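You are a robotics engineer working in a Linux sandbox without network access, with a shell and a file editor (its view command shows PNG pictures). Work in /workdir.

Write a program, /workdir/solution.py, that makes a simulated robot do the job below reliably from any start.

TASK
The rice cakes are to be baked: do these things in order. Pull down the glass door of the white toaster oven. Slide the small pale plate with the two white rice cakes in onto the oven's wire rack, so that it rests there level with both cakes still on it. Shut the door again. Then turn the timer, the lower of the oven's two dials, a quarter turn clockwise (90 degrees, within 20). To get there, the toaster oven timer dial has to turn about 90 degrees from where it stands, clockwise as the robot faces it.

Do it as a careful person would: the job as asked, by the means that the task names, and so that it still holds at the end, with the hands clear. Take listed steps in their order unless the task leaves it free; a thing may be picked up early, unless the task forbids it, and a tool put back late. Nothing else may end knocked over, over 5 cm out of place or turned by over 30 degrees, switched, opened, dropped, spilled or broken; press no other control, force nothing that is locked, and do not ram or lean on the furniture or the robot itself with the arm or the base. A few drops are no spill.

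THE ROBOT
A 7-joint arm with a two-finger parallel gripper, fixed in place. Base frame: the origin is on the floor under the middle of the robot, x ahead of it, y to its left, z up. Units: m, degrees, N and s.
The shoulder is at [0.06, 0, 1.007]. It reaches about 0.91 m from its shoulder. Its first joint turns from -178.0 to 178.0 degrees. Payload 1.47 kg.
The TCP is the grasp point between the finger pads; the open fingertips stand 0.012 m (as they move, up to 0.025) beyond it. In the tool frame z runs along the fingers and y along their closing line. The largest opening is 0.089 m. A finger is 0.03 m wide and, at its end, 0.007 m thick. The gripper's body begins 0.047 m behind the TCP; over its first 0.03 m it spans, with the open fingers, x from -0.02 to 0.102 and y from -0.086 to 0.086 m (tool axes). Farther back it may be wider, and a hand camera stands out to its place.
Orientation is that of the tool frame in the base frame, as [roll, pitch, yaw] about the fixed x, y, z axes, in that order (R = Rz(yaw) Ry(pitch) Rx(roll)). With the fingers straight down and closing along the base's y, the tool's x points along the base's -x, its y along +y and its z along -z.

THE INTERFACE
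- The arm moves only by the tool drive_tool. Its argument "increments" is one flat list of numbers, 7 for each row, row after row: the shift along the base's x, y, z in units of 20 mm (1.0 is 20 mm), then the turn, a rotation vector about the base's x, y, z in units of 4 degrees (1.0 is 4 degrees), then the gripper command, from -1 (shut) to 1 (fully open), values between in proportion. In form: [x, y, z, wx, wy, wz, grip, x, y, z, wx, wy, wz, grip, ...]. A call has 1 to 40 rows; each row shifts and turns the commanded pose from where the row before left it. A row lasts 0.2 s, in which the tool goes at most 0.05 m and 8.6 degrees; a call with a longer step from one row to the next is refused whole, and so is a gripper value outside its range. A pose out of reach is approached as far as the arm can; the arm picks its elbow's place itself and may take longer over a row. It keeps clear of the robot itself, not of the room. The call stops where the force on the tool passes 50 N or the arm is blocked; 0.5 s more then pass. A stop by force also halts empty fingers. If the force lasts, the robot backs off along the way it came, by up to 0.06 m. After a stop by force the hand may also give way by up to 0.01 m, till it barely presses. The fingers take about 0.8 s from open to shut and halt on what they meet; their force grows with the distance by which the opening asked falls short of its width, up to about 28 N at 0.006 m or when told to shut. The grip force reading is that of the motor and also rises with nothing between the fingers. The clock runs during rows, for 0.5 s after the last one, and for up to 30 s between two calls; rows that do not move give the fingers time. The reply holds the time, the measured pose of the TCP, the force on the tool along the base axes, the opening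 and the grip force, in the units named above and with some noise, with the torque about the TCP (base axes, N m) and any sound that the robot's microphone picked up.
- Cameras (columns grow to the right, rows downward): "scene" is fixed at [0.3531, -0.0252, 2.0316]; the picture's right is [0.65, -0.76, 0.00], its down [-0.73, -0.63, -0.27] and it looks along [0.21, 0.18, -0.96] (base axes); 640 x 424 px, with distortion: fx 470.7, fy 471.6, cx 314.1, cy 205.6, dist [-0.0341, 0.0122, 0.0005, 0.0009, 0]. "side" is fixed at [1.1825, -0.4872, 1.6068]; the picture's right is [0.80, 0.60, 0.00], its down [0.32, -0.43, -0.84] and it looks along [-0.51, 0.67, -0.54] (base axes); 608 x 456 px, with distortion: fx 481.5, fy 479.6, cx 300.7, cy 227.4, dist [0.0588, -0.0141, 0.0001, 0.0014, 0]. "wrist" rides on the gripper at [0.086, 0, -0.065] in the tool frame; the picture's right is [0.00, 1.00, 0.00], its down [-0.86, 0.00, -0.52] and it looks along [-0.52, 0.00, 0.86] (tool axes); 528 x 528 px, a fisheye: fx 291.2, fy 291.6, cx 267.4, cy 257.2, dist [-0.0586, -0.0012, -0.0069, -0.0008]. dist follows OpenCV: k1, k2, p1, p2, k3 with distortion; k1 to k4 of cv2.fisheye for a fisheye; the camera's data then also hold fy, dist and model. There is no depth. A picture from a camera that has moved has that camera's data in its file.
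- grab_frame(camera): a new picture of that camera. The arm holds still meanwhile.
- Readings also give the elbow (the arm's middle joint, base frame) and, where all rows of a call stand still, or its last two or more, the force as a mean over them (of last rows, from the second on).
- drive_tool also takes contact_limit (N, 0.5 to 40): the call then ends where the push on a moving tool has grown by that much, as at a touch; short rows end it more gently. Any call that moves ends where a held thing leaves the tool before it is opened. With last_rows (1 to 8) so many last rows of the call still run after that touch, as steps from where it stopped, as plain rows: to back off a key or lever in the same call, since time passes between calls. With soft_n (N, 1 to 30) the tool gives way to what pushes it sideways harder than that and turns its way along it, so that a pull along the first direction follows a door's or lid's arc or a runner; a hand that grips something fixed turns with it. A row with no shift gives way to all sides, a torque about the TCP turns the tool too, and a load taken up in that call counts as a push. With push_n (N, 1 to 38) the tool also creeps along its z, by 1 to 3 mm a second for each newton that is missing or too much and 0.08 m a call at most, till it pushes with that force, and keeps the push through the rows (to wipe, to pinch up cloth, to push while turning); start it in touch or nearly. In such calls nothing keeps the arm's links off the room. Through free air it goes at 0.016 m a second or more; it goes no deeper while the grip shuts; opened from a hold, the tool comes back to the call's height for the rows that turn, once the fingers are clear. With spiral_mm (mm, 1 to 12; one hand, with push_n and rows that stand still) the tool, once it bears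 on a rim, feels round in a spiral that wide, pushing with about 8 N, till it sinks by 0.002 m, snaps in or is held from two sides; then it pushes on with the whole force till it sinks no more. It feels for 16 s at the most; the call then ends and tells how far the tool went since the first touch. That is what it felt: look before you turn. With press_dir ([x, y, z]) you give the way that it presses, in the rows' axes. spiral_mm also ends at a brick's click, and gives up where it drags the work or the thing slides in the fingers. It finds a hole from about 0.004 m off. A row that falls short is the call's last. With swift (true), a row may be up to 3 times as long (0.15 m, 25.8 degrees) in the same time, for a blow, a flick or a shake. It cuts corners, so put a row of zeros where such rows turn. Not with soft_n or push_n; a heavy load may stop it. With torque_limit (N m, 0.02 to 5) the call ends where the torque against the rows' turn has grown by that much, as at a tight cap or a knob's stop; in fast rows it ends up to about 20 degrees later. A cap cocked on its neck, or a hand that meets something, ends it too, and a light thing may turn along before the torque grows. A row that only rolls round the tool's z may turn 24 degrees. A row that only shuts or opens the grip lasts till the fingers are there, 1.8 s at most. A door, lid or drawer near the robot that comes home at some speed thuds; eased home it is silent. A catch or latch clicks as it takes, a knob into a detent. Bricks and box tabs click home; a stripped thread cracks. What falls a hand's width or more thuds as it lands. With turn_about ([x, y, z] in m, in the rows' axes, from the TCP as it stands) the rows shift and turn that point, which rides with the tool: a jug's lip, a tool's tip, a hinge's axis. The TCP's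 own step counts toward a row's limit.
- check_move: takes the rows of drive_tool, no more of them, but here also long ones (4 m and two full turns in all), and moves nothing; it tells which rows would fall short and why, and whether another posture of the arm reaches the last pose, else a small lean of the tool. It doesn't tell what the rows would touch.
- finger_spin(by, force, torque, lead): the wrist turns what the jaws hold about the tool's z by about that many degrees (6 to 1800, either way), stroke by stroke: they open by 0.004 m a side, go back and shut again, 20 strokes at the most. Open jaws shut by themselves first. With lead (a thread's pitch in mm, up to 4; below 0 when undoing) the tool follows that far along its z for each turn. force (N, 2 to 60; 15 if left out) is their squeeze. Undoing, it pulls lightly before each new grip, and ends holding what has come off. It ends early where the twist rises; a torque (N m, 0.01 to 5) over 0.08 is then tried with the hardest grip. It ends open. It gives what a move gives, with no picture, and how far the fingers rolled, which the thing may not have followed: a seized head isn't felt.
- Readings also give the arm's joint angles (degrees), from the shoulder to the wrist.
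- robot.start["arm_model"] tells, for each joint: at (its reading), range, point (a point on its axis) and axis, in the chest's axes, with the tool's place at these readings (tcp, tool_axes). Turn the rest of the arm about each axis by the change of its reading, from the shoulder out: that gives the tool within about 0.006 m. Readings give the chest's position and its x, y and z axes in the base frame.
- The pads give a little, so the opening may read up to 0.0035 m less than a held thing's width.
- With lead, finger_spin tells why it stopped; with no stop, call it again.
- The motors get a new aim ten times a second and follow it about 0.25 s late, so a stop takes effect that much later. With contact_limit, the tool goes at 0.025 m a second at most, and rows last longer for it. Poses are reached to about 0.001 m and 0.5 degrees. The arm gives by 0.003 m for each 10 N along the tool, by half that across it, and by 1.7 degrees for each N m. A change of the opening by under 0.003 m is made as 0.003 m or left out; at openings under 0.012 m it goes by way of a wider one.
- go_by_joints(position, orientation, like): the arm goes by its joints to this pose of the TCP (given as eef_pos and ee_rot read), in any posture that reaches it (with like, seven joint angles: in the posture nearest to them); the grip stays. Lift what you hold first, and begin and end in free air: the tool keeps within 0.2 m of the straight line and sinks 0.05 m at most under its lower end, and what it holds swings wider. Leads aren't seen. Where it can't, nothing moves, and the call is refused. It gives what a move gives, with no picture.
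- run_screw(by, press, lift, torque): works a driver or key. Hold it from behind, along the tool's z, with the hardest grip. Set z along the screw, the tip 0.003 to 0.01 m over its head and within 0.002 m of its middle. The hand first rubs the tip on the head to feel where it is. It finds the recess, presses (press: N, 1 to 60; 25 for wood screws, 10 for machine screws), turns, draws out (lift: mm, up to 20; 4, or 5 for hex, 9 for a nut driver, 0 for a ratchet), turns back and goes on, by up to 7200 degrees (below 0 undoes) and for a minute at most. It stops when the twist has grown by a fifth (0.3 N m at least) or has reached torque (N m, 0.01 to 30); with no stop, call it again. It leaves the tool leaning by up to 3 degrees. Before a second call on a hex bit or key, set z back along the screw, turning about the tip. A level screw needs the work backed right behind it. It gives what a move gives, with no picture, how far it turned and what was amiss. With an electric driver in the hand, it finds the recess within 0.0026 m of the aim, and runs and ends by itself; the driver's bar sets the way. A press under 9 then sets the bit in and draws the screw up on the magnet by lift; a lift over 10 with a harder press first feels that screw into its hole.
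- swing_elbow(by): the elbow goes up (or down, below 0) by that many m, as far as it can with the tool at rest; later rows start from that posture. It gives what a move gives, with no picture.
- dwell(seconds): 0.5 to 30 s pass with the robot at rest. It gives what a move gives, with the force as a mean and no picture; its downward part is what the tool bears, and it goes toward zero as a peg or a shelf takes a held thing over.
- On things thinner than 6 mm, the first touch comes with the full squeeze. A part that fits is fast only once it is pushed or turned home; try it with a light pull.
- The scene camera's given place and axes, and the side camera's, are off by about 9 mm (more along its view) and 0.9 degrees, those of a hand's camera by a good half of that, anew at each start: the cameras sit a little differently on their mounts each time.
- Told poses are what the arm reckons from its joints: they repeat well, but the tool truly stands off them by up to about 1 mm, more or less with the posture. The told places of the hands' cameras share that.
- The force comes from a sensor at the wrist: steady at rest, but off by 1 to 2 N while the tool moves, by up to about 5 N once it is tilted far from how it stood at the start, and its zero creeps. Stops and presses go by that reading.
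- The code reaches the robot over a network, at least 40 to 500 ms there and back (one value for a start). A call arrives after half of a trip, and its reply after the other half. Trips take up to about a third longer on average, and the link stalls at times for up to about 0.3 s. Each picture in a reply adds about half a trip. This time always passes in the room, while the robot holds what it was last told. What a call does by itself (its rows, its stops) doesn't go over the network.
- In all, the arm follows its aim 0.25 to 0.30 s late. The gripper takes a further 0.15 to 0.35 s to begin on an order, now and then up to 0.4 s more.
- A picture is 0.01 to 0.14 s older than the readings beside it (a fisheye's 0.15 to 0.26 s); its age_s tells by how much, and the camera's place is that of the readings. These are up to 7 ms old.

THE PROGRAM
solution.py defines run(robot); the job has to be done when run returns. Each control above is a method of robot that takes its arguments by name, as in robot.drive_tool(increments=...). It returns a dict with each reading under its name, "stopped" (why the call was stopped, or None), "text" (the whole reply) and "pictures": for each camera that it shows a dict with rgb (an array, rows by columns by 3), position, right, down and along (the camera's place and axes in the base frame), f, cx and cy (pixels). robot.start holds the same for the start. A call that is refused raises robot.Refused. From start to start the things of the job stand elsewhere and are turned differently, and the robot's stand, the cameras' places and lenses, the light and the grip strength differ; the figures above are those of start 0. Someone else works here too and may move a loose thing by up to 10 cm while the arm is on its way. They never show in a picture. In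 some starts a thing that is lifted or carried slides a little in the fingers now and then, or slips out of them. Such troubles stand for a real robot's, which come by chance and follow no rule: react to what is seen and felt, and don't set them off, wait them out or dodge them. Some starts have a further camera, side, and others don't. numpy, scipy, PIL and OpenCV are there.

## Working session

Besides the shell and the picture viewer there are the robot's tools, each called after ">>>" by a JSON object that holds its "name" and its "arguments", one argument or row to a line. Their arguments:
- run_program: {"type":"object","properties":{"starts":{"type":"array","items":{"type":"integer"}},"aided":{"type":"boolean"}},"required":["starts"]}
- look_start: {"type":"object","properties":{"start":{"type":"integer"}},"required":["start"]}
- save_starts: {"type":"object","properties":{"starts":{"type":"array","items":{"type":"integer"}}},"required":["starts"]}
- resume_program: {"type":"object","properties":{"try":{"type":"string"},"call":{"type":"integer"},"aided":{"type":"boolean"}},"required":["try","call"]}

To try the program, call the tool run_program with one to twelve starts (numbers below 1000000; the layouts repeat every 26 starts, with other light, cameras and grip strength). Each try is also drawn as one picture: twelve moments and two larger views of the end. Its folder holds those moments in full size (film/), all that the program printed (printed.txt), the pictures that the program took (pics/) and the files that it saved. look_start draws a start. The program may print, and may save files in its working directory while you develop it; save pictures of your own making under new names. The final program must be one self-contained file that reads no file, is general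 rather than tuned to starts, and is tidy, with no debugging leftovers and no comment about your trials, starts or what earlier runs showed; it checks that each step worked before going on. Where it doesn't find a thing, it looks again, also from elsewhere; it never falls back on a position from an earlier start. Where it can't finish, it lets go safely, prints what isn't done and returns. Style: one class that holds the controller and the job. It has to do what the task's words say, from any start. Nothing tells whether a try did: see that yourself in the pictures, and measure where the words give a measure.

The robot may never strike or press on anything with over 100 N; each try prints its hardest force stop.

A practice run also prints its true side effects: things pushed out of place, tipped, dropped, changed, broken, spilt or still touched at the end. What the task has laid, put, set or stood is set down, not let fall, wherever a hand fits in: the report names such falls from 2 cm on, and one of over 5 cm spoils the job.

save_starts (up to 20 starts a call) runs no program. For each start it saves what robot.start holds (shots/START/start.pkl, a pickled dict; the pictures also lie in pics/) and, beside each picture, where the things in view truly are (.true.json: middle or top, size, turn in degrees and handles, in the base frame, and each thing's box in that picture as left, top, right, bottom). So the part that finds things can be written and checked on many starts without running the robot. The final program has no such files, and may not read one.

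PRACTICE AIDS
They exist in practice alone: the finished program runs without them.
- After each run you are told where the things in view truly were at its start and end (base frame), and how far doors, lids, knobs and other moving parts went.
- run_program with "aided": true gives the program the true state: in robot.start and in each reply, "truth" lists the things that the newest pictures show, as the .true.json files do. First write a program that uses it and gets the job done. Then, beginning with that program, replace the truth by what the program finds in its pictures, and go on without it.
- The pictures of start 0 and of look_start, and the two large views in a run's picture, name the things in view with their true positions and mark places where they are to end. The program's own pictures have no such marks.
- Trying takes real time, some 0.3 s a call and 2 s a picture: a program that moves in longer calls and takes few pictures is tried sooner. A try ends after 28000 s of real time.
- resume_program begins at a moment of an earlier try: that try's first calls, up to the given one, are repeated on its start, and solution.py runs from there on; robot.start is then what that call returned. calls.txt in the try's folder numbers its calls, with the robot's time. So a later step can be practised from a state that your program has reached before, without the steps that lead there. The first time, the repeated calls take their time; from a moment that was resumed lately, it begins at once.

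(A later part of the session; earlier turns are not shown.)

View /workdir/v.png

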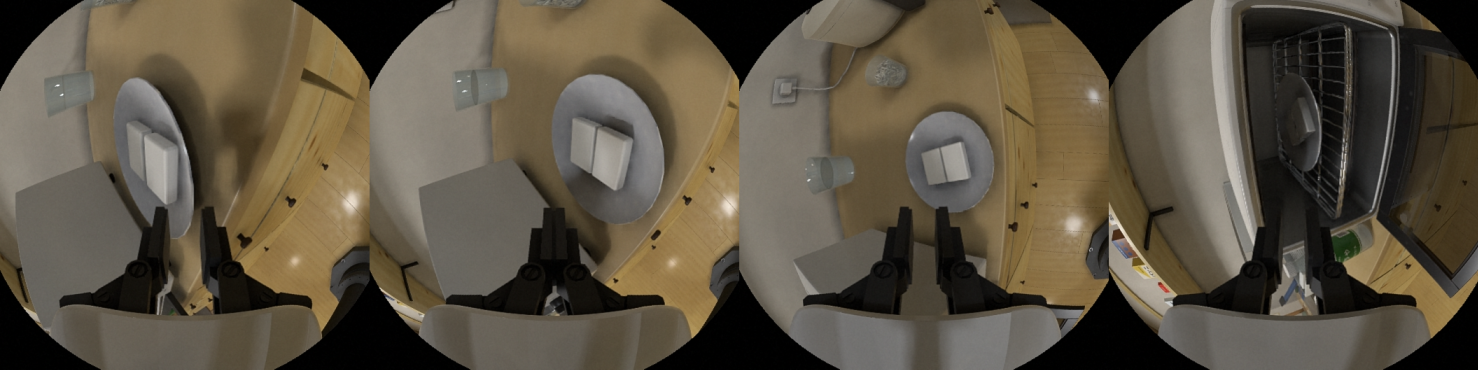

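>>> {"name": "run_program", "arguments": {
  "starts": [1047,5213,20871,77340,314159,908172],
  "aided": false
}}

```text
start 1047: the program ran to its end; ended at 255 s after 134 calls; force stops 0; side effects: none; picture: runs/032_start1047/film.png
truly, at the start (base frame, m): toaster oven door middle [0.564, 0.336, 0.988], turned to -0.0 degrees (shut 0.0, open 88.0); small plate middle [0.918, 0.075, 0.862], turned 35.0 degrees; toaster oven timer dial middle [0.703, 0.178, 0.94], turned to 0.0 degrees (shut 0.0, open 270.0)
truly, at the end (base frame, m): toaster oven door middle [0.564, 0.336, 0.988], turned to -0.0 degrees (shut 0.0, open 88.0); small plate middle [0.649, 0.422, 0.975], turned 37.0 degrees; toaster oven timer dial middle [0.703, 0.178, 0.94], turned to 90.5 degrees (shut 0.0, open 270.0); toaster oven temperature dial middle [0.703, 0.178, 1.035], turned to 0.0 degrees (shut 0.0, open 270.0); hard rice cake middle [0.63, 0.407, 0.975], turned 37.0 degrees; hard rice cake middle [0.665, 0.437, 0.975], turned 38.0 degrees; seasoning drawer middle [0.849, 0.256, 0.718], slid to 0.0 (shut 0.0, open 0.328)
truly, parts that move: toaster oven door turns from 0 (shut) to 88 (open) degrees: -0 at the start, -0 to 88 on the way, -0 at the end; toaster oven timer dial turns from 0 (shut) to 270 (open) degrees: 0 at the start, 0 to 90.9 on the way, 90.5 at the end; toaster oven temperature dial turns from 0 (shut) to 270 (open) degrees: 0 at the start, 0 to 0 on the way, 0 at the end; seasoning drawer slides from 0 (shut) to 328 (open) mm: 0 at the start, 0 to 0 on the way, 0 at the end; kitchen timer minute key slides from 0 (shut) to 2 (open) mm: -0 at the start, -0 to -0 on the way, -0 at the end; rice cooker stop button slides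 from 0 (shut) to 2 (open) mm: -0 at the start, -0 to -0 on the way, -0 at the end; kitchen timer seconds key slides from 0 (shut) to 2 (open) mm: -0 at the start, -0 to -0 on the way, -0 at the end; kitchen timer start key slides from 0 (shut) to 2 (open) mm: -0 at the start, -0 to -0 on the way, -0 at the end
The rice cakes are in the oven, the door is shut and the timer is set.

start 5213: the program ran to its end; ended at 366 s after 212 calls; force stops 0; side effects: none; picture: runs/032_start5213/film.png
truly, at the start (base frame, m): toaster oven door middle [0.352, 0.478, 0.988], turned to -0.0 degrees (shut 0.0, open 88.0); small plate middle [0.751, 0.264, 0.862], turned 112.0 degrees; toaster oven timer dial middle [0.491, 0.319, 0.94], turned to 0.0 degrees (shut 0.0, open 270.0); toaster oven temperature dial middle [0.491, 0.319, 1.035], turned to 0.0 degrees (shut 0.0, open 270.0); bottle cap middle [0.191, 0.686, 1.045], turned -45.0 degrees
truly, at the end (base frame, m): toaster oven door middle [0.352, 0.478, 0.988], turned to -0.0 degrees (shut 0.0, open 88.0); small plate middle [0.427, 0.559, 0.975], turned 126.0 degrees; toaster oven timer dial middle [0.491, 0.319, 0.94], turned to 89.9 degrees (shut 0.0, open 270.0); toaster oven temperature dial middle [0.491, 0.319, 1.035], turned to 0.0 degrees (shut 0.0, open 270.0); hard rice cake middle [0.442, 0.539, 0.975], turned 126.0 degrees; seasoning drawer middle [0.637, 0.397, 0.718], slid to 0.0 (shut 0.0, open 0.328)
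truly, parts that move: toaster oven door turns from 0 (shut) to 88 (open) degrees: -0 at the start, -0 to 88 on the way, -0 at the end; toaster oven timer dial turns from 0 (shut) to 270 (open) degrees: 0 at the start, 0 to 90.3 on the way, 89.9 at the end; toaster oven temperature dial turns from 0 (shut) to 270 (open) degrees: 0 at the start, 0 to 0 on the way, 0 at the end; seasoning drawer slides from 0 (shut) to 328 (open) mm: 0 at the start, 0 to 0 on the way, 0 at the end; dish dryer timer turns from 0 (shut) to 180 (open) degrees: 0 at the start, 0 to 0 on the way, 0 at the end; cloth drawer slides from 0 (shut) to 328 (open) mm: 0 at the start, 0 to 0 on the way, 0 at the end; rice cooker stop button slides from 0 (shut) to 2 (open) mm: -0 at the start, -0 to -0 on the way, -0 at the end; rice cooker lid turns from 0 (shut) to 95 (open) degrees: -0 at the start, -0 to -0 on the way, -0 at the end
The rice cakes are in the oven, the door is shut and the timer is set.

start 20871: the program ran to its end; ended at 242 s after 141 calls; force stops 0; side effects: none; picture: runs/032_start20871/film.png
truly, at the start (base frame, m): toaster oven door middle [0.564, 0.336, 0.988], turned to -0.0 degrees (shut 0.0, open 88.0); small plate middle [0.859, 0.143, 0.862], turned 85.0 degrees; toaster oven timer dial middle [0.703, 0.178, 0.94], turned to 0.0 degrees (shut 0.0, open 270.0)
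truly, at the end (base frame, m): toaster oven door middle [0.564, 0.336, 0.988], turned to -0.0 degrees (shut 0.0, open 88.0); small plate middle [0.645, 0.422, 0.975], turned 85.0 degrees; toaster oven timer dial middle [0.703, 0.178, 0.94], turned to 90.0 degrees (shut 0.0, open 270.0); toaster oven temperature dial middle [0.703, 0.178, 1.035], turned to 0.0 degrees (shut 0.0, open 270.0); hard rice cake middle [0.643, 0.396, 0.975], turned 85.0 degrees; hard rice cake middle [0.647, 0.442, 0.975], turned 85.0 degrees; seasoning drawer middle [0.849, 0.256, 0.718], slid to 0.0 (shut 0.0, open 0.328)
truly, parts that move: toaster oven door turns from 0 (shut) to 88 (open) degrees: -0 at the start, -0 to 88 on the way, -0 at the end; toaster oven timer dial turns from 0 (shut) to 270 (open) degrees: 0 at the start, 0 to 90.4 on the way, 90 at the end; toaster oven temperature dial turns from 0 (shut) to 270 (open) degrees: 0 at the start, 0 to 0 on the way, 0 at the end; seasoning drawer slides from 0 (shut) to 328 (open) mm: 0 at the start, 0 to 0 on the way, 0 at the end; kitchen timer minute key slides from 0 (shut) to 2 (open) mm: -0 at the start, -0 to -0 on the way, -0 at the end; snack drawer slides from 0 (shut) to 328 (open) mm: 0 at the start, 0 to 0 on the way, 0 at the end; dish dryer timer turns from 0 (shut) to 180 (open) degrees: 0 at the start, 0 to 0 on the way, 0 at the end; cloth drawer slides from 0 (shut) to 328 (open) mm: 0 at the start, 0 to 0 on the way, 0 at the end
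The rice cakes are in the oven, the door is shut and the timer is set.

start 77340: the program ran to its end; ended at 306 s after 162 calls; force stops 0; side effects: none; picture: runs/032_start77340/film.png
truly, at the start (base frame, m): toaster oven door middle [0.548, -0.494, 0.988], turned to -0.0 degrees (shut 0.0, open 88.0); small plate middle [0.401, -0.831, 0.862], turned 125.0 degrees; toaster oven timer dial middle [0.39, -0.632, 0.94], turned to 0.0 degrees (shut 0.0, open 270.0); toaster oven temperature dial middle [0.39, -0.632, 1.035], turned to 0.0 degrees (shut 0.0, open 270.0)
truly, at the end (base frame, m): toaster oven door middle [0.548, -0.494, 0.988], turned to -0.0 degrees (shut 0.0, open 88.0); small plate middle [0.63, -0.57, 0.975], turned 112.0 degrees; toaster oven timer dial middle [0.39, -0.632, 0.94], turned to 91.1 degrees (shut 0.0, open 270.0); toaster oven temperature dial middle [0.39, -0.632, 1.035], turned to 0.0 degrees (shut 0.0, open 270.0); hard rice cake middle [0.623, -0.553, 0.975], turned 112.0 degrees; hard rice cake middle [0.641, -0.596, 0.975], turned 113.0 degrees; seasoning drawer middle [0.467, -0.778, 0.718], slid to 0.0 (shut 0.0, open 0.328)
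truly, parts that move: toaster oven door turns from 0 (shut) to 88 (open) degrees: -0 at the start, -0 to 88 on the way, -0 at the end; toaster oven timer dial turns from 0 (shut) to 270 (open) degrees: 0 at the start, 0 to 91.5 on the way, 91.1 at the end; toaster oven temperature dial turns from 0 (shut) to 270 (open) degrees: 0 at the start, 0 to 0 on the way, 0 at the end; seasoning drawer slides from 0 (shut) to 328 (open) mm: 0 at the start, 0 to 0 on the way, 0 at the end; kitchen timer minute key slides from 0 (shut) to 2 (open) mm: -0 at the start, -0 to -0 on the way, -0 at the end; snack drawer slides from 0 (shut) to 328 (open) mm: 0 at the start, 0 to 0 on the way, 0 at the end; rice cooker stop button slides from 0 (shut) to 2 (open) mm: -0 at the start, -0 to -0 on the way, -0 at the end; kitchen timer seconds key slides from 0 (shut) to 2 (open) mm: -0 at the start, -0 to -0 on the way, -0 at the end
The rice cakes are in the oven, the door is shut and the timer is set.

start 314159: the program ran to its end; ended at 290 s after 176 calls; force stops 0; side effects: none; picture: runs/032_start314159/film.png
truly, at the start (base frame, m): toaster oven door middle [0.564, 0.336, 0.988], turned to -0.0 degrees (shut 0.0, open 88.0); small plate middle [0.969, 0.119, 0.862], turned -78.0 degrees; toaster oven timer dial middle [0.703, 0.178, 0.94], turned to 0.0 degrees (shut 0.0, open 270.0); bottle cap middle [0.403, 0.545, 1.045], turned -45.0 degrees; empty tea bottle middle [0.403, 0.545, 0.95], turned -45.0 degrees
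truly, at the end (base frame, m): toaster oven door middle [0.564, 0.336, 0.988], turned to -0.0 degrees (shut 0.0, open 88.0); small plate middle [0.645, 0.419, 0.975], turned -69.0 degrees; toaster oven timer dial middle [0.703, 0.178, 0.94], turned to 91.3 degrees (shut 0.0, open 270.0); toaster oven temperature dial middle [0.703, 0.178, 1.035], turned to 0.0 degrees (shut 0.0, open 270.0); hard rice cake middle [0.653, 0.402, 0.975], turned -69.0 degrees; hard rice cake middle [0.638, 0.444, 0.975], turned -70.0 degrees; seasoning drawer middle [0.849, 0.256, 0.718], slid to 0.0 (shut 0.0, open 0.328)
truly, parts that move: toaster oven door turns from 0 (shut) to 88 (open) degrees: -0 at the start, -0 to 88 on the way, -0 at the end; toaster oven timer dial turns from 0 (shut) to 270 (open) degrees: 0 at the start, 0 to 91.6 on the way, 91.3 at the end; toaster oven temperature dial turns from 0 (shut) to 270 (open) degrees: 0 at the start, 0 to 0 on the way, 0 at the end; seasoning drawer slides from 0 (shut) to 328 (open) mm: 0 at the start, 0 to 0 on the way, 0 at the end; kitchen timer minute key slides from 0 (shut) to 2 (open) mm: -0 at the start, -0 to -0 on the way, -0 at the end; rice cooker stop button slides from 0 (shut) to 2 (open) mm: -0 at the start, -0 to -0 on the way, -0 at the end; kitchen timer seconds key slides from 0 (shut) to 2 (open) mm: -0 at the start, -0 to -0 on the way, -0 at the end; lunch box drawer slides from 0 (shut) to 328 (open) mm: 0 at the start, 0 to 0 on the way, 0 at the end
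The rice cakes are in the oven, the door is shut and the timer is set.

start 908172: the program ran to its end; ended at 274 s after 164 calls; force stops 0; side effects: none; picture: runs/032_start908172/film.png
truly, at the start (base frame, m): toaster oven door middle [0.548, -0.494, 0.988], turned to -0.0 degrees (shut 0.0, open 88.0); small plate middle [0.267, -0.89, 0.862], turned 14.0 degrees; toaster oven timer dial middle [0.39, -0.632, 0.94], turned to 0.0 degrees (shut 0.0, open 270.0)
truly, at the end (base frame, m): toaster oven door middle [0.548, -0.494, 0.988], turned to -0.0 degrees (shut 0.0, open 88.0); small plate middle [0.632, -0.573, 0.975], turned 29.0 degrees; toaster oven timer dial middle [0.39, -0.632, 0.94], turned to 91.3 degrees (shut 0.0, open 270.0); toaster oven temperature dial middle [0.39, -0.632, 1.035], turned to 0.0 degrees (shut 0.0, open 270.0); hard rice cake middle [0.61, -0.586, 0.975], turned 30.0 degrees; hard rice cake middle [0.65, -0.563, 0.975], turned 29.0 degrees; seasoning drawer middle [0.467, -0.778, 0.718], slid to 0.0 (shut 0.0, open 0.328)
truly, parts that move: toaster oven door turns from 0 (shut) to 88 (open) degrees: -0 at the start, -0 to 88 on the way, -0 at the end; toaster oven timer dial turns from 0 (shut) to 270 (open) degrees: 0 at the start, 0 to 91.6 on the way, 91.3 at the end; toaster oven temperature dial turns from 0 (shut) to 270 (open) degrees: 0 at the start, 0 to 0 on the way, 0 at the end; seasoning drawer slides from 0 (shut) to 328 (open) mm: 0 at the start, 0 to 0 on the way, 0 at the end; kitchen timer minute key slides from 0 (shut) to 2 (open) mm: -0 at the start, -0 to -0 on the way, -0 at the end; kitchen timer seconds key slides from 0 (shut) to 2 (open) mm: -0 at the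 start, -0 to -0 on the way, -0 at the end; rice cooker stop button slides from 0 (shut) to 2 (open) mm: -0 at the start, -0 to -0 on the way, -0 at the end; kitchen timer start key slides from 0 (shut) to 2 (open) mm: -0 at the start, -0 to -0 on the way, -0 at the end
The rice cakes are in the oven, the door is shut and the timer is set.
```

```bash
cd /workdir; md5sum solution.py final.py; grep -H . runs/03[12]_*/printed.txt | grep -v "are in the oven"; python3 - <<'EOF'
import cv2, numpy as np, glob
T=[]
for d in sorted(glob.glob('runs/031_*'))+sorted(glob.glob('runs/032_*')):
    im=cv2.imread(sorted(glob.glob(d+'/pics/*_wrist.png'))[-4])[60:320,170:400]
    im=cv2.resize((255*(im/255.)**0.6).astype(np.uint8),None,fx=1.45,fy=1.45,interpolation=cv2.INTER_CUBIC)
    cv2.putText(im,d.split('start')[1],(6,24),0,0.8,(0,255,255),2); T.append(im)
cv2.imwrite('v.png',np.vstack([np.hstack(T[i:i+4]) for i in (0,4,8)]))
EOF
```

```text
a1b96ffc55b49cdf7796474db8c87566  solution.py
a1b96ffc55b49cdf7796474db8c87566  final.py
runs/031_start22/printed.txt:Could not put the plate on the rack: the plate has slipped out of the fingers.
```

View /workdir/v.png

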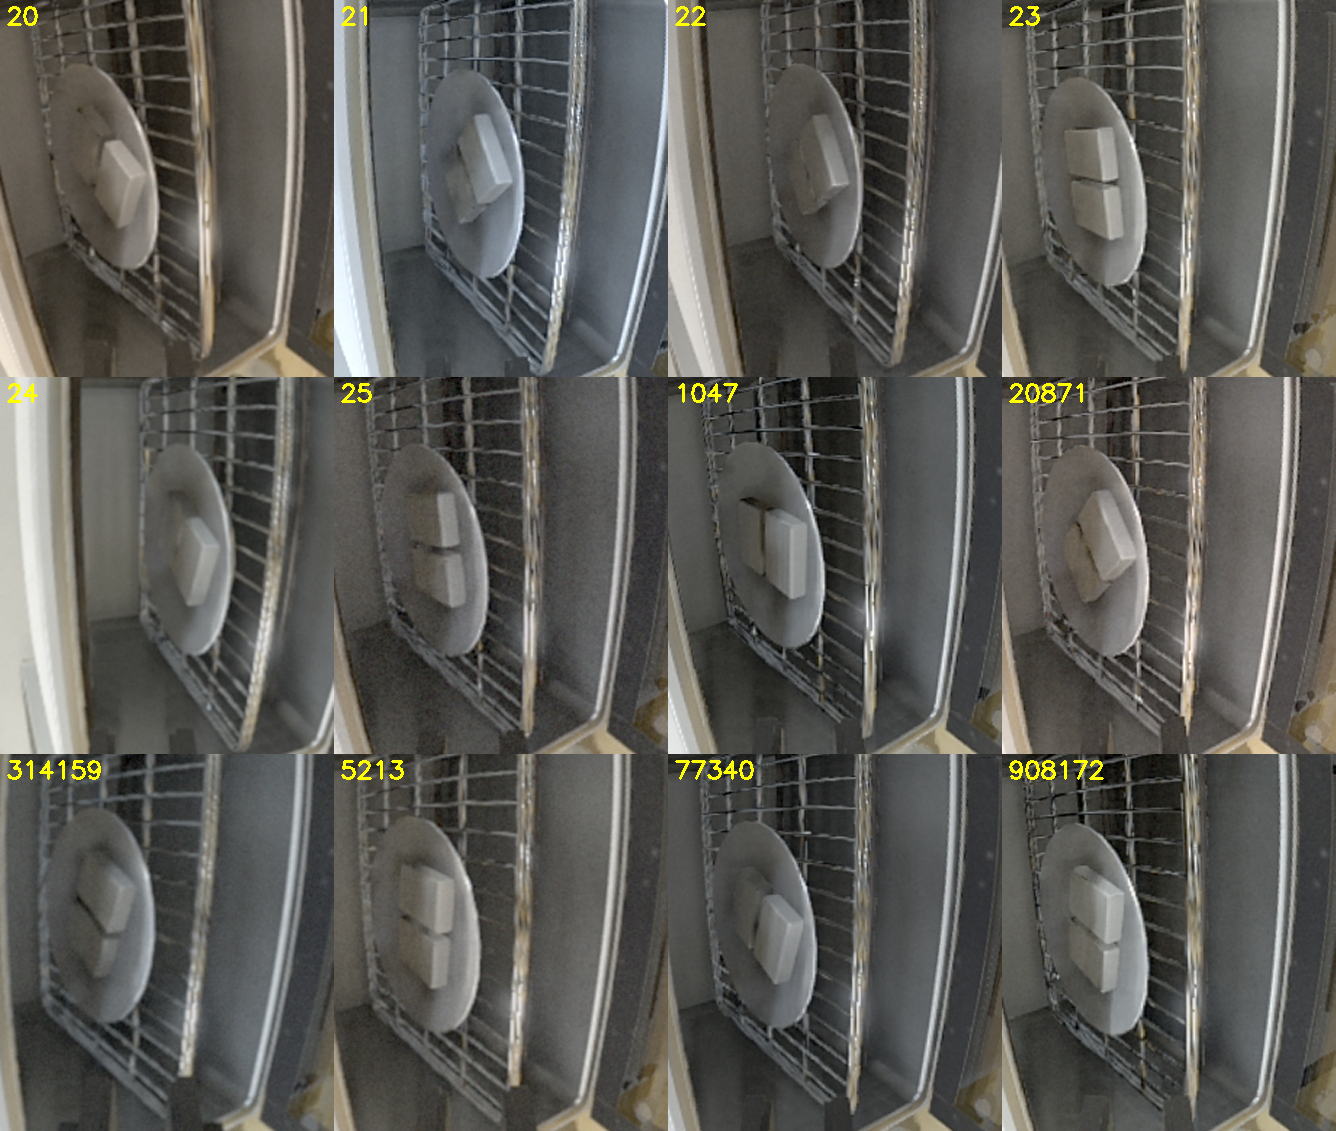

